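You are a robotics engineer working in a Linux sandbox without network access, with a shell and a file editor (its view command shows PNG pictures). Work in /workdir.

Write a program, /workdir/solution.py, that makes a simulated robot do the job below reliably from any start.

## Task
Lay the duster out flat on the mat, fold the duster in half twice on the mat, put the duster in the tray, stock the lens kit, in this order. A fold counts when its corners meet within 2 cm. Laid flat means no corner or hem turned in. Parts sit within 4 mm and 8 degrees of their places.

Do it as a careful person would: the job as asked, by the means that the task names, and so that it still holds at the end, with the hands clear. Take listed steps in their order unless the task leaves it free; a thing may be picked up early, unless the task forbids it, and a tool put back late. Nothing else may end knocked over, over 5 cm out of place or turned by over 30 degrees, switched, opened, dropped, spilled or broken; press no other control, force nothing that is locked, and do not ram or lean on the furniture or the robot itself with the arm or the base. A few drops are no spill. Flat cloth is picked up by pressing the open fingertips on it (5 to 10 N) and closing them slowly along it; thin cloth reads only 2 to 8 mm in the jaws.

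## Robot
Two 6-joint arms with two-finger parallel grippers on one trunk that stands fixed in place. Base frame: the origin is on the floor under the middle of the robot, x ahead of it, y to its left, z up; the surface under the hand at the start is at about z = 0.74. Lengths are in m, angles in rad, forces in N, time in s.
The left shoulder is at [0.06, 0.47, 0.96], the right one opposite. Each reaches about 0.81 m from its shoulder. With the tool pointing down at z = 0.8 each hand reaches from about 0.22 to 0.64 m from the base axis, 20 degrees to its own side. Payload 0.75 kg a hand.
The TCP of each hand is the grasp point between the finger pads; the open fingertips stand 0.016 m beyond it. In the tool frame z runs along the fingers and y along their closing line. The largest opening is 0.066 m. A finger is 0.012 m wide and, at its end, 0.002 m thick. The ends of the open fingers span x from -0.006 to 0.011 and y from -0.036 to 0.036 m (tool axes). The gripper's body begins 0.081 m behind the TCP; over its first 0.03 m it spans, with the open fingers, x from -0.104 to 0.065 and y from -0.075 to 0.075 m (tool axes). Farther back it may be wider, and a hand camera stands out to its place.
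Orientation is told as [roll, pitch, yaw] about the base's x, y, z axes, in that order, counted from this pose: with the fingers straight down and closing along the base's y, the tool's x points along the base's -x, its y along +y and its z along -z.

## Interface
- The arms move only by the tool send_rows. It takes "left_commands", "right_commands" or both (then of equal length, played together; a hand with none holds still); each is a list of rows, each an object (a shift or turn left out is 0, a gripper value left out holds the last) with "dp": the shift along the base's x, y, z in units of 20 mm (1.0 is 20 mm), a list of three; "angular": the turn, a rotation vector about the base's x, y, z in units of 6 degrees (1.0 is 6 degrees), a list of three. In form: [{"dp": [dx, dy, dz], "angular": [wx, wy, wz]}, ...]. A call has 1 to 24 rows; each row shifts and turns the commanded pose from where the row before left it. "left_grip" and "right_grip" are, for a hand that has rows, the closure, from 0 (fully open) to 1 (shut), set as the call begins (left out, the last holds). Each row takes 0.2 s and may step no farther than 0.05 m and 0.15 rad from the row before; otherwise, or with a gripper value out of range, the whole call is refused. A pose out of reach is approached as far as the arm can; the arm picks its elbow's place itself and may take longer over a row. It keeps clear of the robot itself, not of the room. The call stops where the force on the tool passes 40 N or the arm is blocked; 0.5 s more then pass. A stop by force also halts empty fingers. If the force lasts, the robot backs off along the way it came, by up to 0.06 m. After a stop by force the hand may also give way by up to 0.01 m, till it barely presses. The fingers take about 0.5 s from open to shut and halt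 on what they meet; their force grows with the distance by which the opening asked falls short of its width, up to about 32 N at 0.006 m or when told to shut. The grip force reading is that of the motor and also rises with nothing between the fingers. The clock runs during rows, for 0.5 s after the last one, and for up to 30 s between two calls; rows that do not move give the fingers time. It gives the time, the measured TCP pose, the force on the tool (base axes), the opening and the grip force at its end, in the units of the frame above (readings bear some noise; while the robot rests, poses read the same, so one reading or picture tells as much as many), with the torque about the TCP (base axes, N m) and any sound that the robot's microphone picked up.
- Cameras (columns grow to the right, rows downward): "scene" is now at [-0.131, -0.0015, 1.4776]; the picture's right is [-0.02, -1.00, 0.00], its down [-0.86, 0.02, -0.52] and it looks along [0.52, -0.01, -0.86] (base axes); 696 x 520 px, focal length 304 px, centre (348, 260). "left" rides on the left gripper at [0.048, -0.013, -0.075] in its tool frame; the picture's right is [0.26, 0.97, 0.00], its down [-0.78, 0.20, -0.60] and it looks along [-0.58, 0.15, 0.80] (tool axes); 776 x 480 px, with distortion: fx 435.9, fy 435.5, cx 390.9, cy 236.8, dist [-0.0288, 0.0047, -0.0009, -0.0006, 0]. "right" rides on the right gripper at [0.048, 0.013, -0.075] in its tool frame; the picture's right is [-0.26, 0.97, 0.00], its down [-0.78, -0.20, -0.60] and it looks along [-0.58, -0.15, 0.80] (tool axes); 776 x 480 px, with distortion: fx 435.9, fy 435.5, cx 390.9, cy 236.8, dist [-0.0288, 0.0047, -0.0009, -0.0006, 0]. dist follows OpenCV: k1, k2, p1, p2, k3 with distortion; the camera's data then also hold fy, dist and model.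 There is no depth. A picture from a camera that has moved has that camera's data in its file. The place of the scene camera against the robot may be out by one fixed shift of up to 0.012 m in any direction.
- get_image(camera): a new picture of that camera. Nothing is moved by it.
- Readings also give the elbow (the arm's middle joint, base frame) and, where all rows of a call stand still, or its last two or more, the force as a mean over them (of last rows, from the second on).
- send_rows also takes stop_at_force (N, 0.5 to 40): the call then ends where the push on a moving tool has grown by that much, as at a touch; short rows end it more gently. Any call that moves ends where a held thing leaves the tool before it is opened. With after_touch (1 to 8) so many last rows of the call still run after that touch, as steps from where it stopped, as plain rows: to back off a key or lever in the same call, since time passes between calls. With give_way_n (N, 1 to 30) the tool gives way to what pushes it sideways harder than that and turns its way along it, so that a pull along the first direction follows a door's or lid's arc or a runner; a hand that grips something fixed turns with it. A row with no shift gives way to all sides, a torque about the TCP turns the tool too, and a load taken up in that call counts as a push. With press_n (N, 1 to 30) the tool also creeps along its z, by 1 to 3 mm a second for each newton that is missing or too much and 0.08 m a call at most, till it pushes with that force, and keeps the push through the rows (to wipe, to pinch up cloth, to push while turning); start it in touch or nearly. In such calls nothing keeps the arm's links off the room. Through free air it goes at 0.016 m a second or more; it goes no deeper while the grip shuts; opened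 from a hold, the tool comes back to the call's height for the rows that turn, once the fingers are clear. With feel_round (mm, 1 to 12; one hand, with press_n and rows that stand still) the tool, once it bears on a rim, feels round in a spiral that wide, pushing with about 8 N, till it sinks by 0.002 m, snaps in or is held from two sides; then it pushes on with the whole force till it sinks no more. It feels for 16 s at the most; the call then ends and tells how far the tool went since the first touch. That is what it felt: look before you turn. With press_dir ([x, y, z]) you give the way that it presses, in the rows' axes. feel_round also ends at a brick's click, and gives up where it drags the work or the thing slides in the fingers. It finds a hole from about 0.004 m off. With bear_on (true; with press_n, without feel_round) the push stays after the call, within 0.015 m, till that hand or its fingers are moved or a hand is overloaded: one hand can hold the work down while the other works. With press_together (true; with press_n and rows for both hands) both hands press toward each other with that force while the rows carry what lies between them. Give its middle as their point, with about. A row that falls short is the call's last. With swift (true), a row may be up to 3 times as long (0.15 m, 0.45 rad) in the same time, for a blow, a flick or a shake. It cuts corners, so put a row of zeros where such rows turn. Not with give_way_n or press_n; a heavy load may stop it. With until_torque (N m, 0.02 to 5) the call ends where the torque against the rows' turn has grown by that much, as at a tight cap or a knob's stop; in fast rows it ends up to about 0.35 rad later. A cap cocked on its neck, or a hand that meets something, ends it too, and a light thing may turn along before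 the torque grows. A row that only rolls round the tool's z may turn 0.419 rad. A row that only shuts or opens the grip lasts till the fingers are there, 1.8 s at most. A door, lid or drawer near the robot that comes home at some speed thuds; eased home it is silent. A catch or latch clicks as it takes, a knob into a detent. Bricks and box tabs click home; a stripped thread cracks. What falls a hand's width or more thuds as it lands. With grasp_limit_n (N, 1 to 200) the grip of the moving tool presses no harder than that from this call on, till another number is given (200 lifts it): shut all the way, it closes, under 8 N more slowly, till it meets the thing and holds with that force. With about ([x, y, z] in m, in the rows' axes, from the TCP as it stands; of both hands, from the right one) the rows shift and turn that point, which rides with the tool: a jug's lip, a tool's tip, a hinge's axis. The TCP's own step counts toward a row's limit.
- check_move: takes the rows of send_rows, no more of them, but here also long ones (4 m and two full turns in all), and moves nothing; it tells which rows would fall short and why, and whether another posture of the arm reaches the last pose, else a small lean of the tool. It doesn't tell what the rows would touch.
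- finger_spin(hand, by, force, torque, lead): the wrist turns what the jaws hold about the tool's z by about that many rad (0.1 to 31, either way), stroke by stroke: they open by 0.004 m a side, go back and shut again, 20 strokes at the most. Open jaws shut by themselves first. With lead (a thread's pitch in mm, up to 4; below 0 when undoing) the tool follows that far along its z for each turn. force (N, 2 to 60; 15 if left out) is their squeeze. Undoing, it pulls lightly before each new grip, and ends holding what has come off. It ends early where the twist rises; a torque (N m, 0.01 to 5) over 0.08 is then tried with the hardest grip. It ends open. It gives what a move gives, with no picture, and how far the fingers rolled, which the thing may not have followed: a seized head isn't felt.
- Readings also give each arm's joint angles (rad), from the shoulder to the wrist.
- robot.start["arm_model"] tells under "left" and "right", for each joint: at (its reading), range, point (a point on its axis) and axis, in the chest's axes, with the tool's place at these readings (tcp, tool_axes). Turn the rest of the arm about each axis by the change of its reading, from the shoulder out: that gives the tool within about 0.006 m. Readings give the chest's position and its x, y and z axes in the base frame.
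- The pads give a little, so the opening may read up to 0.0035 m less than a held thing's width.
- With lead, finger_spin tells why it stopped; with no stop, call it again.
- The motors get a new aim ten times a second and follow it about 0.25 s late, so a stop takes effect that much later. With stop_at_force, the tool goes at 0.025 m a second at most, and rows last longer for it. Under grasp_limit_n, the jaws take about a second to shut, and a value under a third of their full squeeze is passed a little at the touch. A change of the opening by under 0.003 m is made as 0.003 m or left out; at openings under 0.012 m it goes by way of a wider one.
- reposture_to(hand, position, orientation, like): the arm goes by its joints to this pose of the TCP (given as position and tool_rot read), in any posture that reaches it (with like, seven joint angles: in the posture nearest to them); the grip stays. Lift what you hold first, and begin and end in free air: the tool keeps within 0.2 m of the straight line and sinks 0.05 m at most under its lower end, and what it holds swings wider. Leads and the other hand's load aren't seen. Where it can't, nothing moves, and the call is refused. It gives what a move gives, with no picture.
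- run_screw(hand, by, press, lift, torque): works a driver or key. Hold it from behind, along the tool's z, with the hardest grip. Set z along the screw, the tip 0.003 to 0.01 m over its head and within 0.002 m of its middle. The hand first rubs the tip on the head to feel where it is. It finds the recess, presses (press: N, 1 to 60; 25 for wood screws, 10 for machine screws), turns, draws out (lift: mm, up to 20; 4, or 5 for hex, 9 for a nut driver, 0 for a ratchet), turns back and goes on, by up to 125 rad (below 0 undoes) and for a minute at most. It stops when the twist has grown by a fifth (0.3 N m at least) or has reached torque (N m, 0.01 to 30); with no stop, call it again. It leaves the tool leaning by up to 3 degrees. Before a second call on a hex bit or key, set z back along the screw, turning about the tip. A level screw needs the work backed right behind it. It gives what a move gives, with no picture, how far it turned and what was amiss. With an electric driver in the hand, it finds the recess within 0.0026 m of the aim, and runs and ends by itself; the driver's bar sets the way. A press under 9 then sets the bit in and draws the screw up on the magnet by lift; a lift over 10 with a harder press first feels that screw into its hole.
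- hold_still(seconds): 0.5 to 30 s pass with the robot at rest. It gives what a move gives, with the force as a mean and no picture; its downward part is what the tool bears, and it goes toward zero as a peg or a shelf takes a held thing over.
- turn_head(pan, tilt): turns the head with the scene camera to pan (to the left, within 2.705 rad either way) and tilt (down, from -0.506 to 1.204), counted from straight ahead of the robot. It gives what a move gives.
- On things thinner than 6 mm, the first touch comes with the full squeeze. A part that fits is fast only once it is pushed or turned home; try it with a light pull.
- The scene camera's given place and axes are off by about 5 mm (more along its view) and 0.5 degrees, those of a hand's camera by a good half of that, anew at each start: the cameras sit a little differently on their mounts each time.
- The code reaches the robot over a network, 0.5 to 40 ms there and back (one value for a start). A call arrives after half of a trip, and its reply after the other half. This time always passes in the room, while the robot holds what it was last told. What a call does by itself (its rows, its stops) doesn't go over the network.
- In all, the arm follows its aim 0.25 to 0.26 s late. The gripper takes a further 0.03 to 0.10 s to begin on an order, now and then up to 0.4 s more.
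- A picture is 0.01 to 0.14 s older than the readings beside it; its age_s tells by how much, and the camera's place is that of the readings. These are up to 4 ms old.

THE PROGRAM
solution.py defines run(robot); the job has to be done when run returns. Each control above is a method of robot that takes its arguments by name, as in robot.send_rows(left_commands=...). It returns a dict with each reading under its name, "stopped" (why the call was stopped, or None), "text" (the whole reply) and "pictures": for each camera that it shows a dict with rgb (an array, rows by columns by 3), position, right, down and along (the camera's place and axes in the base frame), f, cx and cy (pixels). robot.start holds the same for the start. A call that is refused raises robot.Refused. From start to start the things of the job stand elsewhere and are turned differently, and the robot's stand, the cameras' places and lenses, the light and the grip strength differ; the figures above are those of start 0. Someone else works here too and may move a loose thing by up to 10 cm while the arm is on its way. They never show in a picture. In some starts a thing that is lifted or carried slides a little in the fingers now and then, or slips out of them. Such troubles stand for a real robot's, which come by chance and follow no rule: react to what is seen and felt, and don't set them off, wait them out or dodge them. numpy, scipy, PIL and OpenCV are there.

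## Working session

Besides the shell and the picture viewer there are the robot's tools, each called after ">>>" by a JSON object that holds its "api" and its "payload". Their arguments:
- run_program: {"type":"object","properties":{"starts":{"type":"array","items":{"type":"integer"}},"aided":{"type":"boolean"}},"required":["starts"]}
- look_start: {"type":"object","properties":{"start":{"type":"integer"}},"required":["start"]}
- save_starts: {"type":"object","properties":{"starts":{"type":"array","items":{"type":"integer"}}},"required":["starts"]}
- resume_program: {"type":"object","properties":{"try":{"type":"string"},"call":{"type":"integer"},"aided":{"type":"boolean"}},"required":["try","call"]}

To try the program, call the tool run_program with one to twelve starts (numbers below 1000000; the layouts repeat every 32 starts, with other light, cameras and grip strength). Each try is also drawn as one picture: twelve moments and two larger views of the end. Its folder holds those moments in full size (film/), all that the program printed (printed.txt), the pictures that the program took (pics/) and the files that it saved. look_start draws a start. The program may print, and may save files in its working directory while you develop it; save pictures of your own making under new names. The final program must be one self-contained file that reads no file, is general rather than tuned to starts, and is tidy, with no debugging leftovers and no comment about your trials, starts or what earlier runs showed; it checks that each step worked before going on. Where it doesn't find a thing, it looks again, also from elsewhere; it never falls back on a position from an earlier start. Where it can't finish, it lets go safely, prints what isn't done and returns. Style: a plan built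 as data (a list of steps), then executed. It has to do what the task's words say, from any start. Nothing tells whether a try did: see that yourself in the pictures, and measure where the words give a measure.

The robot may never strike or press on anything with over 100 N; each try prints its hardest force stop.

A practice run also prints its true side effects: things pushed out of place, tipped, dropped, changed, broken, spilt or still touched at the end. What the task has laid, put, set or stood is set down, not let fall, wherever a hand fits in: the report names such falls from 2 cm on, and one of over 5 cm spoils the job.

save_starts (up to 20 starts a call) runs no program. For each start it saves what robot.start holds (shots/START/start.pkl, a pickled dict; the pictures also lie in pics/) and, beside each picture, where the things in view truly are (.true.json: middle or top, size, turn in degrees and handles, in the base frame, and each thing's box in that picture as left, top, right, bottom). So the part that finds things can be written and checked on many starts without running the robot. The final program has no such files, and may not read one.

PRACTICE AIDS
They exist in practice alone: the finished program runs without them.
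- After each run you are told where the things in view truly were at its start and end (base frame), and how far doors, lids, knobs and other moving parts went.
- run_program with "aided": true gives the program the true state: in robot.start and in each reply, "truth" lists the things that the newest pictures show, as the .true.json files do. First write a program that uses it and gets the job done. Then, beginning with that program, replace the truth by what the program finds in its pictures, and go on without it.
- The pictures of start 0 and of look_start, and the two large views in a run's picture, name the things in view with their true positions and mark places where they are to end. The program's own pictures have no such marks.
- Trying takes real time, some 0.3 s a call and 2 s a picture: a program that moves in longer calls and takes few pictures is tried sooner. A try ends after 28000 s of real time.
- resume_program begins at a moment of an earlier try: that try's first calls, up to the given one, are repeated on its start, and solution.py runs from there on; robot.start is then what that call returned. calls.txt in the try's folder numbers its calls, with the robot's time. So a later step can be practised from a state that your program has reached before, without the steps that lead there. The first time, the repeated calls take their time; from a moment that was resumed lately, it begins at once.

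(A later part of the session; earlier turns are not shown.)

```bash
cd /workdir; cat src/05_dev.py src/20_pictures.py src/25_fitting.py src/85_tray.py src/90_plan.py
```

```text
import time, pickle, traceback
import numpy as np, cv2
_T0=time.time(); _log=open('log.txt','w'); _N=[0]; TRUTH={}; _calls=[0]; MAXCALLS=[150]
def _f(x):
    if isinstance(x,np.ndarray): return np.round(x,3).tolist()
    if isinstance(x,(float,np.floating)): return round(float(x),4)
    if isinstance(x,(list,tuple)): return [_f(y) for y in x]
    if isinstance(x,dict): return {k:_f(y) for k,y in x.items()}
    return x
def log(*a): print(*[_f(x) for x in a],file=_log,flush=True)
def show(rig,hands):
    L=rig.state
    log('  >',_calls[0],L['time'],*[f"{h[0]} {_f(rig.pose(h)[:3])} {rig.pose(h)[3:].round().astype(int).tolist()} F{L[h+'_contact_force']} w{L[h+'_width']}/{L[h+'_grip_force']}" for h in hands],(L['stopped'] or '')[:100],'SHORT '+L['text'][L['text'].find('short by')-90:][:160].replace('\n',' ') if 'short by' in L['text'] else '')
def save(name,rgb,marks=(),text='',scale=1):
    im=cv2.resize(np.ascontiguousarray(rgb),None,fx=scale,fy=scale,interpolation=cv2.INTER_CUBIC)
    for i,m in enumerate(marks):
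        if np.abs(m).max()<1e4: cv2.drawMarker(im,tuple(int(round((v+0.5)*scale)) for v in m),[(255,0,255),(0,255,0),(255,0,0),(0,255,255)][i%4],0,9,1)
    if im.shape[:2]==(480,776): im=np.ascontiguousarray(im[::-1,::-1])
    cv2.putText(im,text,(2,im.shape[0]-6),0,0.5,(255,255,255))
    _N[0]+=1; cv2.imwrite(f'{name}_{_N[0]:03d}.png',im[...,::-1]); log('  pic',f'{name}_{_N[0]:03d}',text,'rt',round(time.time()-_T0))
def dump(name,obj): pickle.dump(obj,open(f'{name}_{_N[0]:03d}_{_calls[0]}.pkl','wb'))
class Spy:
    def __init__(s,r): s._r=r; s.start=r.start; s.Refused=r.Refused; s._t(r.start)
    def _t(s,o):
        for t in o.get('truth') or []: TRUTH[t['name']+('2' if t['name']=='tray' and 'top' in t else '')]=t
    def __getattr__(s,k):
        def f(**kw):
            _calls[0]+=1; assert _calls[0]<MAXCALLS[0],'too many calls'; o=getattr(s._r,k)(**kw); s._t(o); return o
        return f
def dev(fn):
    def run(robot):
        try: fn(Spy(robot))
        except Exception: log(traceback.format_exc()); print('EXC')
    return run
def own(): return np.array(TRUTH['duster']['own_corners']) if 'duster' in TRUTH else np.zeros((0,3))
def off_corner(p):
    c=own()
    if not len(c): return None
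    d=np.linalg.norm(c[:,:len(p)]-p,axis=1); return (int(d.argmin()),round(d.min()*1000))
def hp(rig,h,text=''):
    v=rig.look(h); p,a=rig.tool(h); w=rig.width(h)/2; im=v.rgb.copy()
    for c in own(): cv2.drawMarker(im,tuple(int(x) for x in np.clip(v.project(c),-999,999)),(255,0,0),0,9,1)
    save('h',np.ascontiguousarray(im[::-1,::-1][130:480,160:620]),text=f"{h[0]} {text} w{rig.width(h)*1000:.1f} {off_corner(rig.tips(h))}")
def vp(view,chart,text,marks=()):
    im=chart.rgb.copy(); t=TRUTH.get('duster')
    for i,c in enumerate(own()): cv2.circle(im,tuple(int(round(x)) for x in chart.pixels(view.on_plane(view.project(c)))),2,(255,0,0),-1)
    log('TOP',text,t and (t['own_corners'],t['lies_open'],t['top_z']))
    save('v',im,[chart.pixels(m) for m in marks],f"{text} {t and t['lies_open']}")
def _dots(v,pts,im,col):
    for q in v.project(np.array(pts)): cv2.circle(im,tuple(np.clip(q,-999,1999).round().astype(int).tolist()),1,col,-1)
def kp(v,p,foot,axis,text):
    im=(255*(v.rgb/255.)**0.7).astype(np.uint8); front,side,d,h=[a[0] for a in facing(v,foot[None],axis[None])]
    z,r,sl,_=p.slices(0.004).T; g=np.arccos(np.clip((r+sl*(h-z))/d,-1,1))
    pts=[foot+zz*axis+rr*(np.cos(a)*front+np.sin(a)*side) for sg in (1,-1) for zz,rr,a in zip(z,r,sg*g)]
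    pts+=[foot+zz*axis+rr*(np.cos(a)*front+np.sin(a)*side) for zz,rr in [(0,p.radius)]+[(b[0],b[2]) for b in p.bands] for a in np.linspace(-1.1,1.1,7)]
    _dots(v,pts,im,(0,255,0)); save('k',im,text=text); log('KP',p.name,text)
def kr(v,rack,text):
    im=v.rgb.copy(); _dots(v,placed(rack_edges(0),rack)[0],im,(255,0,255)); save('k',im,text=text); log('KR',rack,text)
def true_gap(p):
    if p.name not in TRUTH or 'tray' not in TRUTH: return None
    tr=TRUTH['tray']; yaw=tr['yaw']+90; r0=np.r_[np.array(tr['centre'][:2])+0.108*towards(yaw),RACK_TOP,yaw]; t=TRUTH[p.name]
    return ((hole_of(p,r0)-np.r_[t['centre'][:2],t['foot_top_z'][0]])*1000).round(),t['tilt']
def sv(rig,t=''): save('s',rig.look('scene').rgb[120:400,200:580],scale=1.5,text=t)
def spread_of():
    c=own()
    if not len(c): return None
    return (np.linalg.norm(c[:,None,:2]-c[:,:2],axis=2).max()*1000).round(), ((c-[*c[0,:2],TABLE])*1000).round().astype(int).tolist()
def gaps():
    c=own()
    if not len(c): return None
    d=np.linalg.norm(c[:,None,:2]-c[:,:2],axis=2); return (np.sort(d,axis=1)[:,1:].max(0)*1000).round().tolist(), TRUTH['duster']['lies_open'], TRUTH['duster']['top_z']
def sv2(rig,t=''): save('s',rig.look('scene').rgb[0:360,170:530],text=t)
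def closeups(rig,mat):
    sh=sheet_seen(rig,mat,'pre'); c=sh.corners[0]; out=[]
    for yaw,tilt in [(-90,35),(-135,35)]:
        if wrist_for('left',c,yaw,0,tilt) is None and yaw==-135: tilt=15
        v=look_closely(rig,{'left':c},{'left':(yaw,tilt)})['left']; out.append((v.rgb,v.position,v.axes,v.lens,v.distortion))
        im=v.rgb.copy(); _dots(v,own(),im,(255,0,0)); save('c',im,text=f'{yaw} {gaps()}')
    dump('close',(out,own(),sh.corners))


# ---------------------------------------------------------------- pictures

@dataclass
class View:
    """A picture with its camera; the columns of axes are right, down and along."""
    rgb: np.ndarray
    position: np.ndarray
    axes: np.ndarray
    lens: np.ndarray
    distortion: np.ndarray

    @classmethod
    def of(cls, picture):
        lens = [[picture["f"], 0, picture["cx"] - 0.5],
                [0, picture.get("fy", picture["f"]), picture["cy"] - 0.5], [0, 0, 1]]
        return cls(np.ascontiguousarray(picture["rgb"]), np.array(picture["position"], float),
                   np.column_stack([picture["right"], picture["down"], picture["along"]]),
                   np.array(lens, float), np.array(picture.get("dist", np.zeros(5)), float))

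    def moved(self, twist, pivot):
        rotation = turn(twist[:3])
        return View(self.rgb, pivot + twist[3:] + rotation @ (self.position - pivot),
                    rotation @ self.axes, self.lens, self.distortion)

    def in_frame(self, origin, axes):
        return View(self.rgb, (self.position - origin) @ axes, axes.T @ self.axes, self.lens, self.distortion)

    def project(self, points):
        local = (np.asarray(points, float) - self.position) @ self.axes
        depth = np.maximum(local[..., 2], 1e-4)
        x, y = local[..., 0] / depth, local[..., 1] / depth
        k1, k2, p1, p2, k3 = self.distortion
        r2 = np.minimum(x * x + y * y, 3)
        gain = 1 + r2 * (k1 + r2 * (k2 + r2 * k3))
        x, y = (x * gain + 2 * p1 * x * y + p2 * (r2 + 2 * x * x),
                y * gain + 2 * p2 * x * y + p1 * (r2 + 2 * y * y))
        return np.stack([x, y], -1) * self.lens.diagonal()[:2] + self.lens[:2, 2]

    def rays(self, pixels):
        pixels = np.asarray(pixels, float)
        flat = cv2.undistortPoints(pixels.reshape(-1, 1, 2), self.lens, self.distortion)
        return flat.reshape(pixels.shape) @ self.axes[:, :2].T + self.axes[:, 2]

    def on_plane(self, pixels, z=TABLE):
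        rays = self.rays(pixels)
        return self.position + rays * (z - self.position[2]) / rays[..., 2:]

    def from_above(self, centre, half, cell, z=TABLE):
        """The plane at height z round centre, as a map with +x up and +y to the left."""
        steps = half - (np.arange(round(2 * half / cell)) + 0.5) * cell
        grid = np.stack(np.broadcast_arrays(centre[0] + steps[:, None], centre[1] + steps, z), -1)
        pixels = np.clip(self.project(grid), -1e4, 1e4).astype(np.float32)
        return Map(cv2.remap(self.rgb, pixels[..., 0], pixels[..., 1], cv2.INTER_CUBIC),
                   np.asarray(centre[:2]) + half - cell / 2, cell)


@dataclass
class Map:
    rgb: np.ndarray
    origin: np.ndarray
    cell: float

    def places(self, pixels):
        return self.origin - np.asarray(pixels)[..., ::-1] * self.cell

    def pixels(self, places):
        return ((self.origin - np.asarray(places)[..., :2]) / self.cell)[..., ::-1]


def channels(rgb):
    return cv2.split(cv2.GaussianBlur(rgb, (0, 0), 0.8).astype(np.float32) + 1)


def grown(mask, size):
    return cv2.dilate(mask.astype(np.uint8), np.ones((size, size))) > 0


def opened(mask, size):
    return cv2.morphologyEx(mask.astype(np.uint8), cv2.MORPH_OPEN, np.ones((size, size))) > 0


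def largest(mask):
    count, labels, stats, _ = cv2.connectedComponentsWithStats(mask.astype(np.uint8))
    return labels == 1 + np.argmax(stats[1:, 4]) if count > 1 else mask


def pixels_of(mask):
    return np.argwhere(mask)[:, ::-1].astype(float)


def sample(mask, pixels):
    """The mask's values at these pixels; False outside the picture."""
    columns, rows = np.moveaxis(np.clip(np.round(pixels), -1, mask.shape[::-1]).astype(int) + 1, -1, 0)
    return np.pad(mask, 1)[rows, columns]


def duster_mask(rgb):
    r, g, b = channels(rgb)
    return (r - b > 0.30 * r) & (r > g) & (g > 0.62 * r) & (g - b > 0.2 * r) & (r > 50)


def yellower_than_walls(rgb):
    """The duster against the room, whose walls take on the camera's colour cast."""
    r, g, b = channels(rgb)
    yellow = (g - b) / (g + b + 20)
    warm = (r > 0.98 * g) & (g > 0.62 * r)
    return warm & (yellow > np.percentile(yellow[warm & (g > 45)], 35) + 0.12)


@dataclass
class Tip:
    """A convex corner of the cloth's outline."""
    point: np.ndarray
    outward: np.ndarray
    angle: float


def outline_of(chart, mask, spacing=0.002):
    """The mask's outer border as evenly spaced places."""
    contours, _ = cv2.findContours(mask.astype(np.uint8), cv2.RETR_EXTERNAL, cv2.CHAIN_APPROX_NONE)
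    border = chart.places(max(contours, key=len)[:, 0])
    border = gaussian_filter1d(border, 1.5, axis=0, mode="wrap")
    border = np.vstack([border, border[:1]])
    along = np.r_[0, np.cumsum(norm(np.diff(border, axis=0), axis=1))]
    even = np.arange(0, along[-1], spacing)
    return np.column_stack([np.interp(even, along, coordinate) for coordinate in border.T])


def tips_of(outline, arm=13, bluntest=140):
    """The corners of an outline, each measured between the points arm steps before and after it."""
    before, after = np.roll(outline, arm, 0) - outline, np.roll(outline, -arm, 0) - outline
    sense = np.sign(cv2.contourArea(outline.astype(np.float32), oriented=True))
    angles = sense * (heading(before.T) - heading(after.T)) % 360
    sharpest = minimum_filter1d(angles, arm + 1, mode="wrap")
    return [Tip(outline[i], -unit(unit(before[i]) + unit(after[i])), angles[i])
            for i in np.flatnonzero((angles == sharpest) & (angles < bluntest))]


def mat_mask(rgb):
    r, g, b = channels(rgb)
    return largest(opened((b > 1.08 * g) & (b > 1.3 * r) & (b > 50), 3))


def mat_border(rgb):
    """Pixels where the mat meets the bare table."""
    r, g, b = channels(rgb)
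    mat = mat_mask(rgb)
    bare = opened((g > 1.03 * b) & (g > 0.97 * r) & (g > 60), 5)
    border = mat & grown(~mat, 3) & grown(bare, 9) & ~grown(duster_mask(rgb), 17)
    pixels = pixels_of(border)
    return pixels[::max(1, len(pixels) // 150)]


def off_border(view, pixels, mat):
    """How far, in pixels, seen points are from the mat's outline."""
    points = view.on_plane(pixels)
    gap = np.max(np.abs(points[:, :2] - mat) - MAT_HALF, axis=1)
    sight = points - view.position
    return gap * view.lens[0, 0] * -sight[:, 2] / np.sum(sight ** 2, axis=1)


# ---------------------------------------------------------------- fitting shapes to pictures

def log_colours(view, blur=0.8):
    return np.log(cv2.GaussianBlur(view.rgb.astype(np.float32), (0, 0), blur) + 12)


def read_at(picture, view, points):
    """The picture's values where it shows these points; not a number outside it."""
    pixels = np.clip(view.project(points), -1e4, 1e4).astype(np.float32).reshape(len(points), -1, 2)
    values = cv2.remap(picture, pixels[..., 0], pixels[..., 1], cv2.INTER_LINEAR, borderValue=[np.nan] * 4)
    return values.reshape(points.shape[:-1] + picture.shape[2:])


def grid_round(centre, half, step):
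    lines = [middle + np.arange(-reach, reach + pace / 2, pace) for middle, reach, pace in zip(centre, half, step)]
    return np.stack(np.meshgrid(*lines), -1).reshape(-1, len(centre))


def fit(score, guess, spread, blurs):
    """The values near a guess that score best, and their score.

    Ever closer swarms of values are tried; score also takes the width of the edges that it is to look for.
    """
    random = np.random.default_rng(0)
    middle, scatter = np.zeros(len(guess)), np.eye(len(guess))
    for blur in np.geomspace(*blurs, 14):
        tries = random.multivariate_normal(middle, scatter, 300)
        scores = score(guess + tries * spread, blur) - 0.004 * np.sum(tries ** 2, axis=1)
        best = tries[np.argsort(-scores)[:40]]
        scatter = 0.3 * scatter + 0.7 * (best - middle).T @ (best - middle) / len(best)
        middle = best.mean(0)
    found = guess + middle * spread
    return found, score(found[None], blurs[1])[0]


FINGER_EDGES = [((0.0146, 0.045, -0.0135), (0.0075, 0.0353, 0.0165), (1, 0, 0.6)),
                ((0.0075, 0.0333, 0.0165), (-0.0023, 0.0333, 0.0165), (0, -1, 0)),
                ((-0.0023, 0.0333, 0.0165), (-0.0076, 0.0333, -0.0135), (0, -1, 0))]


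def camera_offset(views):
    """How far a hand's camera sits from its given place, by the open fingers in views in the tool's frame."""
    light = np.max([log_colours(view).mean(2) for view in views], axis=0)
    points = np.vstack([np.linspace(start, end, 13)[1:-1] for start, end, _ in FINGER_EDGES])
    outward = np.repeat([way for _, _, way in FINGER_EDGES], 11, axis=0)
    points, outward = (np.vstack([one, one * [1, -1, 1]]) for one in (points, outward))

    def score(offsets, blur):
        outside, inside = (read_at(light, views[0], points - offsets[:, None] + way * blur * outward) for way in (1, -1))
        return np.nan_to_num((outside - inside) / (np.abs(outside - inside) + 0.3)).mean(1)

    return fit(score, np.zeros(3), np.full(3, 0.004), (0.003, 0.0003))[0]


# ---------------------------------------------------------------- putting the duster in the tray

BAY, BAY_HALF = np.array([-0.140, 0.0]), 0.103
INTO_BAY = [(-0.08, 0.04, 0.805, 95), (-0.04, -0.008, 0.80, 120), (0.02, -0.036, 0.79, 135), (0.061, -0.053, 0.757, 135)]


def rack_seen(rig, mat):
    for again in (False, True):
        rack = take_stock(rig, mat, [], again)[0]
        if rack is not None:
            return rack
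    raise Failed("the tray was not found")


def put_in_tray(rig, mat):
    """Draw the folded duster over the tray's rim by the corner where its creases meet, which binds all layers."""
    rack = rack_seen(rig, mat)
    sheet = sheet_seen(rig, mat, "twice")
    inward = unit(sheet.corners[0] - sheet.corners[2])
    reach = wrist_for("right", sheet.corners[2] + 0.025 * inward, heading(inward), 0)
    if reach is None:
        raise Failed("the duster is out of reach")
    wrists = {"right": reach[1:]}
    for depth in (0.016, 0.02, 0.024):
        corner = corner_in(look_closely(rig, {"right": sheet.corners[2]}, wrists)["right"], sheet.corners[2], -inward)
        touch_down(rig, {"right": corner + depth * inward}, wrists, 0.04, {"right": (0.004, 0.004)})
        if not shut_on(rig, RIGHT):
            break
    require_hold(rig, RIGHT)
    log("TAKEN", gaps())  #D
    start = rig.tips("right")[:2]
    poses = [tips_at(start - 0.007 * inward, 0.785, *reach[1:]), tips_at(start - [0.02, 0.05], 0.80, reach[1] + 20)]
    poses += [tips_at(placed(BAY + [[x, y]], rack)[0, 0], z, rack[3] + yaw) for x, y, z, yaw in INTO_BAY]
    rig.move({"right": poses}, step=0.015)
    rig.move({"right": poses[-1]})
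    let_go(rig, RIGHT, 0.02)


def lies_in_tray(rig, mat):
    rack = rack_seen(rig, mat)
    middle = placed(BAY[None], rack)[0, 0, :2]
    outline = duster_outline(rig, middle, "in tray?")
    offsets = (outline - middle) @ np.c_[towards(rack[3]), towards(rack[3] + 90)]
    log("INTRAY", np.abs(offsets).max(0), area_of(outline), gaps())  #D
    return np.abs(offsets).max() < BAY_HALF + 0.02 and 0.018 < area_of(outline) < 0.031


# ---------------------------------------------------------------- the job

@dataclass
class Step:
    """A step of the job; check tells whether it has worked, and begun is the step to go back to if it is spoilt."""
    name: str
    act: callable
    check: callable
    begun: int


def make_plan():
    plan = [Step("lay the duster out flat", spread, lies_flat, 0),
            Step("fold the duster once", fold_once, lies_doubled, 0),
            Step("fold the duster again", fold_twice, lies_quartered, 0),
            Step("put the duster in the tray", put_in_tray, lies_in_tray, 0)]
    for part in KIT:
        plan.append(Step(f"stock the {part.name}", partial(stock, part=part), partial(is_stocked, part=part), len(plan)))
    return plan


def succeeds(rig, action, mat):
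    try:
        return action(rig, mat) not in (False,)
    except (Failed, rig.robot.Refused) as trouble:
        print(trouble)
        log("TROUBLE", _calls[0], str(trouble)[:300])  #D
        return False


def execute(rig, mat, plan):
    """Work through the plan; returns the steps that are not done."""
    index, setbacks = 0, 0
    while index < len(plan) and setbacks < 6:
        step = plan[index]
        log("STEP", step.name, rig.state["time"], _calls[0])  #D
        if succeeds(rig, step.act, mat) and succeeds(rig, step.check, mat):
            log("DONE", step.name, rig.state["time"], _calls[0], gaps())  #D
            if index + 1 == STOP_AFTER: return []  #D
            if index + 1 == CYCLE: index = -1  #D
            index += 1
            continue
        log("FAILED", step.name, rig.state["time"], _calls[0], gaps())  #D
        setbacks += 1
        if setbacks > SETBACKS: return plan[index:]  #D
        if index > step.begun and (hands_holding(rig) or not succeeds(rig, plan[index - 1].check, mat)):
            index = step.begun
    return plan[index:]


def run(robot):
    rig = Rig(robot)
    mat = survey(rig)
    log("CAL", mat.tolist(), {k: v.round(5).tolist() for k, v in rig.errors.items()}); pickle.dump((mat, rig.errors), open("cal.pkl", "wb"))  #D
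    for step in execute(rig, mat, make_plan()):
        print("not done:", step.name)
```

```bash
cd /workdir; cat src/50_spread.py
```

```text
# ---------------------------------------------------------------- spreading the duster

DIAGONAL = 0.355


def duster_outline(rig, mat, note=""):
    """The duster's outline on the table, as the scene camera sees it."""
    view = rig.look("scene")
    chart = view.from_above(mat, 0.33, 0.0015, TABLE + 0.002)
    mask = largest(opened(duster_mask(chart.rgb), 3))
    if mask.sum() < 500:
        raise Failed("the duster is not in sight")
    outline = outline_of(chart, mask)
    vp(view, chart, f"{note} A={area_of(outline):.4f}", [tip.point for tip in tips_of(outline)])  #D
    return outline


def area_of(outline):
    return cv2.contourArea(outline.astype(np.float32))


def hanging_cloth(rig, camera, top):
    """A view, and the pixels in it of the cloth that hangs below top."""
    view = rig.look(camera)
    mask = yellower_than_walls(view.rgb)
    if camera == "scene":
        mask &= ~(yellower_than_walls(rig.backdrop) & (cv2.absdiff(view.rgb, rig.backdrop).max(2) < 30))
        frame = view.project([top + [0, y, z] for y, z in [(-0.27, 0.02), (0.27, 0.02), (0.27, -0.52), (-0.27, -0.52)]])
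        mask &= cv2.fillConvexPoly(np.zeros(mask.shape), frame.round().astype(np.int32), 1) > 0
    return view, pixels_of(largest(opened(mask, 3)))


def upright(view, pixels, point, axis):
    """The places of pixels in the upright plane through a point that is square to the base's x (0) or y (1)."""
    rays = view.rays(pixels)
    return view.position + rays * (point[axis] - view.position[axis]) / rays[:, [axis]]


def hanging_shape(rig):
    """How far the duster hangs below the hands, and the area that it spans."""
    top = (rig.tips("left") + rig.tips("right")) / 2
    view, pixels = hanging_cloth(rig, "scene", top)
    if len(pixels) < 50:
        return SIDE, 0.0
    points = upright(view, pixels, top, 0)
    area = area_of(cv2.convexHull(points[:, 1:].astype(np.float32)))
    save("s", view.rgb[0:360, 170:530], [view.project(c) - [170, 0] for c in own()], f"D={top[2] - points[:, 2].min():.3f} A={area:.3f} {[off_corner(rig.tips(h)) for h in HANDS]}"); log("HANG", top, own() - top, span(rig), [(rig.width(h), rig.state[h + "_grip_force"]) for h in HANDS])  #D
    return np.clip(top[2] - points[:, 2].min(), 0.15, 0.33), area


def hands_holding(rig):
    return [hand for hand in HANDS if holding(rig, hand)]


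def near_edge(mat):
    return mat[0] - MAT_HALF[0] - 0.025


def in_the_open(mat, point):
    """Whether a place is clear of the tray and of the table's edge."""
    return point[1] > mat[1] - MAT_HALF[1] - 0.012 and point[0] > near_edge(mat) + 0.01


def take_an_end(rig, mat, outline):
    """Pinch any end of the duster, or else its middle, with the hand that gets there best."""
    options = [(tip.angle + Hold.across(tip).wrist(hand)[0] + 120 * rig.random.random(), hand, tip)
               for tip in tips_of(outline, bluntest=160) for hand in HANDS
               if in_the_open(mat, tip.point - [0.015, 0.03]) and Hold.across(tip).wrist(hand)]
    if options:
        _, hand, tip = min(options, key=lambda option: option[0])
        pinch(rig, {hand: Hold.across(tip)})
        return
    middle = max(grid_round(outline.mean(0), [0.06, 0.06], [0.01, 0.01]),
                 key=lambda p: cv2.pointPolygonTest(outline.astype(np.float32), p.tolist(), True))
    for hand in HANDS:
        wrist = wrist_for(hand, middle, bearing(hand, middle), 20)
        if wrist:
            close_on(rig, {hand: middle}, {hand: wrist[1:]}, PINCH_OPENING)
            return
    raise Failed("the duster is out of reach")


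def dangle(rig, mat, hand, roll):
    """Let the duster hang from one raised hand, leaving its jaws that far round from the top."""
    top = np.array([0.39, 0.08 if hand == "left" else np.clip(mat[1] - 0.2, -0.08, -0.04), 1.40])
    ahead, now = bearing(hand, top), rig.pose(hand)
    raised = tips_at(top, top[2], ahead - SIDE_OF[hand] * roll + 90 * (1 - rig.trail[hand]), 72, ahead)
    rig.move({hand: [np.r_[now[:2], max(now[2], 1.05), now[3:]], raised]})
    rig.stay([hand], rows=8)


def level_at(hand, point, back=0.0):
    """The pose with level fingers that point across the table, their tips that far short of a point."""
    yaw = -90 * SIDE_OF[hand]
    return np.r_[point - (back + FINGERTIP) * at(towards(yaw), 0), yaw, 90 * towards(yaw)]


def lowest_of(points):
    return points[points[:, 2] < points[:, 2].min() + 0.003].mean(0)


def lean_of(points, tip, above):
    """How far the middle of the hanging cloth lies beside its tip, that far above it."""
    band = points[(np.abs(points[:, 2] - tip[2] - above) < 0.003) & (norm(points - tip, axis=1) < above + 0.04)]
    return np.clip((band.min(0) + band.max(0)) / 2 - tip, -0.012, 0.012) * [1, 1, 0] if len(band) else np.zeros(3)


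def lowest_corner(rig, hand, top, above):
    """Where to take the cloth that hangs from top, that far above its lowest tip; None if it is not seen."""
    scene, frontal = hanging_cloth(rig, "scene", top)
    if len(frontal) < 100:
        return None
    tip, sights = lowest_of(upright(scene, frontal, top, 0)), []
    save("s", scene.rgb[0:360, 170:530], [scene.project(c) - [170, 0] for c in [tip, *own()[np.argsort(own()[:, 2])[:1]]]], f"D={top[2] - tip[2]:.3f} {[off_corner(top)]}")  #D
    for back, lower, aside in [(0.15, 0.05, 0.0), (0.09, 0.02, 0.03), (0.09, 0.02, -0.03)]:
        rig.move({hand: level_at(hand, at(tip + [aside, 0, 0], max(tip[2] - lower, 0.92)), back)}, grip={hand: FULL_OPENING})
        view, pixels = hanging_cloth(rig, hand, top)
        if len(pixels) < 200:
            save("a", view.rgb, text="none")  #D
            return None
        tip = lowest_of(upright(view, pixels, tip, 1))
        save("a", view.rgb, [view.project(tip), view.project(own()[own()[:, 2].argmin()])] if len(own()) else [], f"{hand[0]} {off_corner(tip)}")  #D
        sights.append((view.position, unit(tip - view.position)))
        tip[1] = lowest_of(upright(scene, frontal, tip, 0))[1]
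    (one, from_one), (two, from_two) = sights[1:]
    ranges, gap = np.linalg.lstsq(np.c_[from_one, -from_two], two - one, rcond=None)[:2]
    crossing = two + ranges[1] * from_two
    log("TIP", "scene", (own()[own()[:, 2].argmin()] - tip) * 1000, "hand", (own()[own()[:, 2].argmin()] - crossing) * 1000, np.sqrt(gap.sum()) * 1000, norm(frontal - scene.project(crossing), axis=1).min())  #D
    if gap.sum() < 0.005 ** 2 and norm(frontal - scene.project(crossing), axis=1).min() < 5 and norm(crossing - tip) < 0.07:
        tip = crossing
    sideways = upright(view, pixels, tip, 1)
    tip = lowest_of(sideways)
    return tip + above * UP + lean_of(sideways, tip, above) + lean_of(upright(scene, frontal, tip, 0), tip, above)


def take_lowest_corner(rig, mat, holder):
    """Dangle the duster and take its lowest tip, which is a corner, with the other hand. True if both hold it."""
    taker = HANDS[holder == "left"]
    rig.trail[taker] = 1
    for roll, above in [(90, 0.02), (125, 0.025), (70, 0.03), (150, 0.035)]:
        dangle(rig, mat, holder, roll)
        if not holding(rig, holder):
            break
        spot = lowest_corner(rig, taker, rig.tips(holder), above)
        if spot is not None:
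            rig.settle({taker: level_at(taker, spot, 0.05)}, 0.004)
            rig.move({taker: level_at(taker, spot, -0.014)}, step=0.015)
            rig.settle({taker: level_at(taker, spot, -0.014)}, 0.004)
            rig.stay([taker], grip={taker: 0}, grasp_limit_n=200)
            rig.stay([taker], rows=2)
            hp(rig, taker, "air"); log("AIR", taker, rig.width(taker), rig.state[taker + "_grip_force"], off_corner(rig.tips(taker)), (own()[off_corner(rig.tips(taker))[0]] - rig.tips(taker)) if len(own()) else None, span(rig))  #D
            if holding(rig, taker) and (rig.width(taker) > 0.001 or not holding(rig, holder)):
                return holding(rig, holder)
            rig.stay([taker], grip={taker: FULL_OPENING})
            rig.move({taker: level_at(taker, spot, 0.2)})
    return False


def hand_over(rig, mat, holder):
    """Pass the duster on by its lowest corner, unless the hands then hold it by a whole diagonal."""
    if not take_lowest_corner(rig, mat, holder):
        if hands_holding(rig) == [holder]:
            rig.park([HANDS[holder == "left"]])
            put_down(rig, mat, holder)
    elif span(rig) < DIAGONAL:
        hold_abreast(rig, mat, 0.9 * span(rig))
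        rig.stay([holder], grip={holder: FULL_OPENING})
        rig.shift({holder: np.array([0, 0.06 * SIDE_OF[holder], 0.04])})


def put_down(rig, mat, hand):
    """Lower the duster from one hand onto the middle of the mat."""
    place = np.array([mat[0] - 0.08, min(mat[1], 0.12) if hand == "right" else mat[1]])
    yaw = bearing(hand, place)
    rig.move({hand: [tips_at(place + [0.04, 0], 1.2, yaw, 30), tips_at(place, TABLE + 0.04, yaw, 15)]})
    let_go(rig, [hand], FULL_OPENING)


def abreast(rig, y, width, x, z, tilt, lean=None):
    """Poses for the hands on a line across the table, the right one at y."""
    places = {"left": (x, y + width), "right": (x, y)}
    return {hand: tips_at(p, z, -87 * SIDE_OF[hand] * rig.trail[hand], tilt, bearing(hand, p) if lean is None else lean)
            for hand, p in places.items()}


def hold_abreast(rig, mat, width):
    hung = abreast(rig, min(mat[1] - 0.14, 0.06), width, mat[0] - 0.04, 1.17, 35)
    lift = np.r_[max(0, 0.88 - min(rig.pose(hand)[2] for hand in HANDS)) * UP, 0, 0, 0]
    rig.move({hand: [rig.pose(hand) + lift, hung[hand]] for hand in HANDS})
    rig.move(hung)


def right_reach(y, distance):
    """How far ahead a place at y is when it has that distance from the right shoulder."""
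    return SHOULDER["right"][0] + np.sqrt(distance ** 2 - (y - SHOULDER["right"][1]) ** 2)


def lay(rig, y, width, depth, touch, ending):
    """Let the hanging cloth touch down at x = touch, and trail it towards the robot through the last stations.

    True if both hands still hold it.
    """
    touch = min(touch, right_reach(y, 0.755))
    log("LAY", width, depth, y, touch)  #D
    stations = [(touch, TABLE + depth + 0.04, 35), (touch - 0.06, TABLE + depth - 0.03, 35), *ending]
    for part in (stations[:1], stations[1:]):
        poses = [abreast(rig, y, width, *station) for station in part]
        rig.move({hand: [pose[hand] for pose in poses] for hand in HANDS}, step=0.025)
        if len(hands_holding(rig)) < 2:
            return False
    return True


def take_next_corner(rig, mat, width, depth):
    """Lay down the triangle that hangs from a diagonal, and take its apex with the left hand."""
    y = np.clip(max(mat[1] - 0.15, 0.03), mat[1] - 0.18, mat[1] + 0.25 - width)
    near, rest = near_edge(mat) + 0.025, max(0.02, depth - 0.24)
    if not lay(rig, y, width, depth, near + min(depth, 0.24) + 0.08,
               [(near + 0.03, TABLE + rest + 0.03, 25), (near, TABLE + rest, 25)]):
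        return
    set_down(rig, ["left"])
    rig.park(["left"])
    held, options = rig.tips("right")[:2], []
    for tip in tips_of(duster_outline(rig, mat, "laid")):
        hem = tip.point - held
        if hem[0] > 0.08 and norm(hem) > 0.22 and Hold.across(tip).wrist("left"):
            options.append((max(0, abs(norm(hem) - SIDE + 0.015) - 0.015) * 1000
                            + 0.5 * abs(tip.angle - 90) + 0.5 * heading(hem), tip))
    log("NEXT", [(cost, tip.point, norm(tip.point - held), tip.angle, off_corner(tip.point)) for cost, tip in options])  #D
    if options:
        pinch(rig, {"left": Hold.across(min(options, key=lambda option: option[0])[1])})
    else:
        set_down(rig, ["right"])


def right_hem(mat):
    """The y at which the spread duster's right hem is clear of the tray and yet in reach."""
    return np.clip(-0.03, mat[1] - 0.188, mat[1] - 0.165)


def lay_over_edge(rig, mat, width, depth):
    """Trail the hanging cloth out till its held hem is past the table's edge, where it unfurls when let go."""
    edge = near_edge(mat)
    if not lay(rig, right_hem(mat) + 0.037, width, depth, edge + 0.40,
               [(edge + 0.03, TABLE + 0.08, 10), (edge - 0.035, TABLE + 0.06, 20, 180), (edge - 0.035, TABLE + 0.016, 30, 180)]):
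        return
    rig.look("scene"); log("OVER", own())  #D
    rig.stay(HANDS, grip=dict.fromkeys(HANDS, 0.03))
    rig.shift({hand: np.array([0.04, 0, 0.08]) for hand in HANDS})


def hem_holds(mat, outline):
    """Holds at both ends of the cleanest hem that the hands can reach, in pleats that run along it; or None."""
    tips = [tip for tip in tips_of(outline, bluntest=135) if in_the_open(mat, tip.point)]
    options = []
    for left, right in permutations(tips, 2):
        hem = left.point - right.point
        outward = towards(heading(hem) - 90)
        outward *= np.sign((left.point - outline.mean(0)) @ outward)
        beyond = (outline - left.point) @ outward
        if 0.22 < norm(hem) < 0.335 and -20 < heading(hem) < 130 and beyond.max() < 0.04 and beyond.min() < -0.1:
            sag = norm(outline - (left.point + right.point) / 2, axis=1).min()
            cost = 1000 * abs(norm(hem) - SIDE) + 0.5 * (abs(left.angle - 90) + abs(right.angle - 90)) + 500 * (beyond.max() + sag)
            options.append((cost + 0.1 * abs(heading(hem) - 90), {
                hand: Hold(Tip(tip.point, unit(outward + SIDE_OF[hand] * unit(hem)), 90), heading(hem),
                           -0.005 * outward - 0.02 * SIDE_OF[hand] * unit(hem)) for hand, tip in zip(HANDS, (left, right))}))
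    log("HEMS", [(cost, [off_corner(hold.tip.point) for hold in holds.values()], [bool(hold.wrist(hand)) for hand, hold in holds.items()]) for cost, holds in options])  #D
    return next((holds for cost, holds in sorted(options, key=lambda option: option[0])
                 if cost < 120 and all(hold.wrist(hand) for hand, hold in holds.items())), None)


def far_corners(outline):
    """The left and the right end of a far hem that lies at its full length; or None."""
    options = []
    for left, right in permutations(tips_of(outline, bluntest=125), 2):
        hem = left.point - right.point
        ahead = towards(heading(hem) - 90)
        if abs(norm(hem) - SIDE) < 0.028 and ahead[0] > 0.7 and np.max((outline - left.point) @ ahead) < 0.02:
            options.append((abs(norm(hem) - SIDE), [left.point, right.point]))
    return np.array(min(options, key=lambda option: option[0])[1]) if options else None


def lies_square(mat, outline):
    """Whether the cloth has its full width all the way from its far hem to the table's edge."""
    corners = far_corners(outline)
    if corners is None:
        return False
    along = unit(corners[0] - corners[1])
    on_table = outline[outline[:, 0] > near_edge(mat) + 0.015]
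    across, behind = ((on_table - corners[1]) @ np.c_[along, towards(heading(along) + 90)]).T
    lengths = np.array([behind[np.abs(across - side) < 0.015].max(initial=0.01) for side in (0, norm(corners[0] - corners[1]))])
    ends = corners[::-1] + lengths[:, None] * towards(heading(along) + 90)
    fill = area_of(on_table) / (lengths.mean() * SIDE)
    log("SQUARE", norm(corners[0] - corners[1]), lengths, ends, fill)  #D
    return fill > 0.95 and all(end[0] < near_edge(mat) + 0.03 or length > SIDE - 0.012 for end, length in zip(ends, lengths))


def draw_onto_mat(rig, mat):
    """Pull the duster onto the mat by its far corners: by both as far as the right hand reaches, then by turns."""
    far = mat[0] - MAT_HALF[0] + SIDE + 0.008
    goals = np.array([[far, right_hem(mat) + SIDE], [far, right_hem(mat)]])
    for _ in range(12):
        rig.park()
        corners = far_corners(duster_outline(rig, mat, "draw"))
        log("DRAW", corners is not None and goals - corners)  #D
        if corners is None or np.max(goals[:, 0] - corners[:, 0]) < 0.018:
            return
        along, lags = unit(corners[0] - corners[1]), goals - corners
        starts = corners + 0.015 * (towards(heading(along) + 90) - np.outer([1, -1], along))
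        share = share_in_reach("right", starts[1], lags[1])
        if share * lags[:, 0].min() > 0.025:
            strokes = {hand: (start, start + share * lag) for hand, start, lag in zip(HANDS, starts, lags)}
        else:
            last = np.argmax(lags[:, 0])
            outward = 1 - 2 * last
            shift = np.array([min(lags[last, 0], np.ptp(lags[:, 0]) + 0.025), outward * np.clip(outward * lags[last, 1], 0.002, 0.01)])
            share, hand = max((share_in_reach(hand, starts[last], shift), hand) for hand in HANDS)
            if share * shift[0] < 0.012:
                return
            strokes = {hand: (starts[last], starts[last] + share * shift)}
        log("STROKES", strokes)  #D
        drag(rig, strokes)


@dataclass
class Sheet:
    """The four-sided figure that an outline follows; corners run far left, far right, near right, near left."""
    corners: np.ndarray
    gaps: np.ndarray
    waviness: float

    @classmethod
    def of(cls, outline):
        box = cv2.boxPoints(cv2.minAreaRect(outline.astype(np.float32))).astype(float)
        box = box[np.argsort(-wrap(heading((box - box.mean(0)).T) + 90))]
        corners = np.roll(box, -np.argmax(box @ [1, 1]), 0)
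        for tolerance in (0.015, 0.005):
            lines = []
            for start, end in zip(corners, np.roll(corners, -1, 0)):
                along = unit(end - start)
                s, d = ((outline - start) @ np.c_[along, along[::-1] * [-1, 1]]).T
                near = (np.abs(d) < tolerance) & (s > 0.012) & (s < norm(end - start) - 0.012)
                slope, offset = np.polyfit(s[near], d[near], 1) if near.sum() > 15 else (0, 0)
                normal = along[::-1] * [-1, 1] - slope * along
                lines.append(np.r_[normal, normal @ start + offset])
            lines = np.array(lines)
            corners = np.array([np.linalg.solve(lines[[i - 1, i], :2], lines[[i - 1, i], 2]) for i in range(4)])
        return cls(corners, np.array([norm(outline - corner, axis=1).min() for corner in corners]),
                   np.abs(outline @ lines[:, :2].T - lines[:, 2]).min(1).max())

    @property
    def sides(self):
        return norm(np.roll(self.corners, -1, 0) - self.corners, axis=1)


def sheet_seen(rig, mat, note=""):
    rig.park()
    sheet = Sheet.of(duster_outline(rig, mat, note))
    log("SHEET", note, sheet.corners, sheet.sides, sheet.gaps, sheet.waviness, [off_corner(c) for c in sheet.corners])  #D
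    return sheet


def has_shape(sheet, mat, width, depth, leeway):
    """Whether the sheet is a plain rectangle of that size on the mat."""
    return (np.all(np.abs(sheet.sides - [width, depth] * 2) < leeway) and max(sheet.gaps.max(), sheet.waviness) < 0.016
            and np.all(np.abs(sheet.corners - mat) < MAT_HALF + 0.021))


def lies_flat(rig, mat):
    return has_shape(sheet_seen(rig, mat, "flat?"), mat, SIDE, SIDE, 0.014)


def work_in_the_air(rig, mat):
    """Open out the duster between both hands, and go on as its shape allows."""
    diagonal = span(rig) > DIAGONAL
    width = span(rig) + 0.008
    hold_abreast(rig, mat, width)
    if not diagonal:
        stretch(rig, 0.275)
        width = max(width, span(rig) + 0.008)
    depth, area = hanging_shape(rig)
    if len(hands_holding(rig)) < 2:
        return
    if diagonal:
        take_next_corner(rig, mat, width, depth)
    elif area > 0.066 and depth > 0.25:
        lay_over_edge(rig, mat, width, depth)
    else:
        let_go(rig, [HANDS[rig.random.integers(2)]], FULL_OPENING)


def duster_found(rig, mat):
    """The outline of the duster on the table; if it is not there, it may cling to a shut hand."""
    for hand in HANDS:
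        try:
            return duster_outline(rig, mat, "free")
        except Failed:
            put_down(rig, mat, hand)
            rig.park()
    return duster_outline(rig, mat)


def spread(rig, mat):
    """Pass the duster from corner to corner till it hangs open, trail it out, and draw it onto the mat."""
    retakes, drawn = 0, False
    for _ in range(70):
        hands = hands_holding(rig)
        log("ROUND", rig.state["time"], _calls[0], hands, retakes)  #D
        idle = [hand for hand in HANDS if hand not in hands]
        if hands and idle and rig.width(idle[0]) < 0.01:
            rig.stay(idle, grip={idle[0]: FULL_OPENING})
        rig.park(idle)
        if len(hands) == 2:
            work_in_the_air(rig, mat)
            drawn = False
        elif hands:
            hand_over(rig, mat, hands[0])
            retakes = 0
        else:
            outline = duster_found(rig, mat)
            if not drawn and lies_square(mat, outline):
                draw_onto_mat(rig, mat)
                drawn = True
                if lies_flat(rig, mat):
                    return
            elif area_of(outline) > 0.03 and retakes < 3 and (holds := hem_holds(mat, outline)):
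                pinch(rig, holds)
                retakes += 1
            else:
                take_an_end(rig, mat, outline)
    raise Failed("the duster would not lie flat")
```

```bash
cd /workdir; cat dev/f3.py; python3 dev/f3.py 097 | cut -c1-250; cat dev/w15.py; cat dev/l.sh; ls dev
```

```text
import sys,glob,re,ast,numpy as np
def lists(l):
    m=re.search(r'\[\[[-\d\., \[\]]+?\]\]',l)
    c=np.array(ast.literal_eval(m.group(0))) if m else None
    return c if c is not None and c.shape==(4,3) else None
def mm(v): return '('+','.join(str(int(round(x*1000))) for x in v)+')'
verbose=len(sys.argv)>2
for d in sorted(glob.glob(f'/workdir/runs/{sys.argv[1]}_start*')):
    out=[d.split('start')[1]]; step=''; ids=None
    for l in open(d+'/log.txt'):
        w=l.split(); c=lists(l) if '[[' in l and l.startswith(('SLACK','R ','BARE','SHUT','HUNG','DOWN')) else None
        if l.startswith('STEP'): step=l
        if l.startswith('DONE lay'): out.append(f'\n flat@{re.findall(r" (\d+) ",l)[0]}')
        if l.startswith('SLACK'):
            o=np.argsort(c[:,0]); T=sorted(o[:2],key=lambda i:-c[i,1]); B=sorted(o[2:],key=lambda i:-c[i,1]); ids=[T[0],B[0],B[1],T[1]]  # Tfar Bfar Bnear Tnear
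        if c is not None and ids: Tf,Bf,Bn,Tn=c[ids]
        if c is not None and ids and (l.startswith('R FOLD1') or l.startswith('R EVEN') or l.startswith('BARE')):
            tag='F1' if 'FOLD1' in l else f'e{w[2]}:{float(w[3])*1000:.0f}' if 'EVEN' in l else f'bare:{float(w[3])*1000:.0f}'
            t=mm((Tf-Bf)[:2])+mm((Tn-Bn)[:2]); out.append(tag+(t if t!=locals().get('last') else '')); last=t
        if 'again' in step and ids:
            if l.startswith('BARE'): c0=c[ids]
            if l.startswith('SHUT'): out.append(f'{w[2][0]}w{float(w[3])*1000:.1f}/{w[4]}'); shut=c[ids]-c0
            if l.startswith('HUNG') and verbose and c is not None: out.append('\n     shut '+' '.join(mm(v[:2]) for v in shut)+'  hung '+' '.join(mm(v-Bn) for v in (Tf,Bf,Tn)))
            if l.startswith('DOWN') and verbose and c is not None: out.append('down '+' '.join(mm((v-Bn)[:2]) for v in (Tf,Bf,Tn)))
            if l.startswith('R end') or l.startswith('R TIDY'): out.append(f'\n     {w[1]} Tf'+mm(Tf-[*Bn[:2],0.741])+' Bf'+mm(Bf-[*Bn[:2],0.741])+' Tn'+mm((Tn-Bn)[:2])+' max %d'%(np.linalg.norm(c[:,None,:2]-c[:,:2],axis=2).max()*1000))
        if l.startswith('TROUBLE'): out.append('!'+' '.join(w[1:7]))
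        if l.startswith('FAILED'): out.append('FAILED:'+w[4])
    print(*out)
3 
 flat@222 F1(2,2)(4,4) e0:2 e1:0 bare:0 bare:24(-2,3)(18,8) !310 the duster's edge is not FAILED:again bare:23(-2,3)(17,7) lw0.0/14.7 rw2.3/33.6 lw2.1/32.8 
     end Tf(1,-9,3) Bf(-15,1,9) Tn(-9,-4) max 18
35 
 flat@141 F1(7,-4)(-3,38) e0:0 e1:0 FAILED:once 
 flat@299 F1(-28,49)(-19,1) !354 the duster's edge is not FAILED:once
37 
 flat@147 F1(6,-2)(5,2) e0:2 e1:0 bare:0 bare:19(1,-2)(14,3) lw2.2/10.3 rw2.5/4.5 
     end Tf(3,-17,7) Bf(7,-10,9) Tn(-5,-15) max 17 
 flat@438 F1(3,-1)(4,1) e0:4 e1:0 bare:0 bare:24(-3,-1)(15,2) lw2.2/10.4 rw2.0/6.6 
     end Tf(16,-20,6) Bf(14,-12,5) Tn(8,-33) max 33 FAILED:again
39 
 flat@159 F1(-9,4)(1,-4) e0:0 e1:5 bare:0 bare:27(-12,4)(10,-2) lw1.6/32.1 rw2.0/31.7 
     end Tf(-3,8,19) Bf(-1,19,6) Tn(-5,4) max 19 
 flat@416 F1(-13,6)(0,-19) e0:0 e1:20 e0:0(-13,6)(1,2) e1:0 bare:0 bare:18(-15,1)(13,8) lw2.2/6.9 rw1.8/22.4 
     end Tf(-8,-4,12) Bf(-18,21,4) Tn(-36,-1) max 36 FAILED:again
40
42 
 flat@348 F1(8,20)(16,28) e0:0 e1:0 FAILED:once 
 flat@500 F1(17,-6)(11,-1) e0:8 e1:2(15,5)(13,2)
43 
 flat@167 F1(-2,3)(-1,15) e0:0 e1:0 bare:0 bare:8(-6,-3)(9,22) bare:22(-13,-5)(18,24) lw2.6/3.5 rw4.4/2.7 
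     end Tf(-39,14,13) Bf(-30,18,3) Tn(-33,-24) max 42
44 
 flat@122 F1(-4,-1)(1,-2) e0:0 e1:3 bare:0 bare:23(-12,-4)(9,0) lw3.0/21.3 rw5.9/19.8 
     end Tf(2,-2,13) Bf(5,10,2) Tn(-7,3) max 13 
 flat@368 F1(-2,8)(0,-4) e0:0 e1:4 bare:0 bare:14(-6,4)(7,-1) lw3.3/7.9 rw2.2/26.3 
     end Tf(-3,10,11) Bf(-2,16,0) Tn(-7,2) max 16 FAILED:again
45 
 flat@161 F1(-4,12)(0,-2) e0:0 e1:3 bare:0 bare:11(-9,12)(7,-2) bare:17(-12,13)(10,-2) lw2.2/26.1 rw2.5/3.0 
     end Tf(13,9,0) Bf(29,2,0) Tn(2,-10) max 29 
 flat@407 F1(9,-33)(7,-14) e0:26 e1:7(6,6)(6,-12) e0:0 FAILED:once
47 
 flat@293 F1(14,-6)(19,11) e0:3 e1:0 FAILED:once
48 
 flat@118 F1(-1,-3)(3,-1) e0:2 e1:1 bare:0 bare:27(-12,-3)(17,4) lw1.5/22.3 rw2.8/4.0 
     end Tf(-4,18,11) Bf(3,35,2) Tn(-28,-30) max 72
6 
 flat@125 F1(4,-12)(10,11) e0:11 e1:0(2,11)(6,12) e0:0 bare:0 bare:17(2,-2)(20,18) lw2.0/11.7 rw2.0/33.0 
     end Tf(1,-9,4) Bf(-18,35,0) Tn(-20,-40) max 75 FAILED:again 
 flat@482 F1(-18,8)(-18,-30) e0:0 !538 the duster's edge is not FAILED:once
MAXCALLS[0]=220
def run(robot):
    rig,mat=resumed(robot); rig.look('scene'); log('R C0',own())
    fold_twice(rig,mat)
#!/bin/bash
cd /workdir; date; d=$(ls -d runs/*_start${2:-3} | tail -1); echo $d; grep -E '^(R |BARE|TOUCH|SHUT|HUNG|DOWN|Trace|.*Error|.*Failed|.*Refused)' $d/log.txt | cut -c1-260 | head -50; n=$(basename $d | cut -c1-3); python3 dev/m.py ${n}_${2:-3} 5 384 ${1:-c,h,s}
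air.py
c.py
cal.py
cl.py
e1.py
e2.py
e3.py
e4.py
e5.py
e6.py
e7.py
e8.py
f1.py
f2.py
f3.py
grid.py
grips.py
hang.py
job1.py
k1.py
k2.py
l.sh
lays.py
le.py
lib0.py
lib1.py
lib2.py
lib3.py
m.py
mont.py
off.py
p1.py
pick.py
r.sh
seg.py
slide.py
sq.py
t1.py
tri.py
vis1.py
w1.py
w10.py
w11.py
w12.py
w13.py
w14.py
w15.py
w2.py
w3.py
w4.py
w5.py
w6.py
w7.py
w8.py
w9.py
x.sh
x1.py
x2.py
x3.py
x4.py
x5.py
x6.py
x7.py
xl.py
y0.py
y1.py
y2.py
y3.py
y4.py
y5.py
y6.py
y7.py
z1.py
z2.py
z3.py
z4.py
z5.py
z6.py
z7.py
z8.py
```

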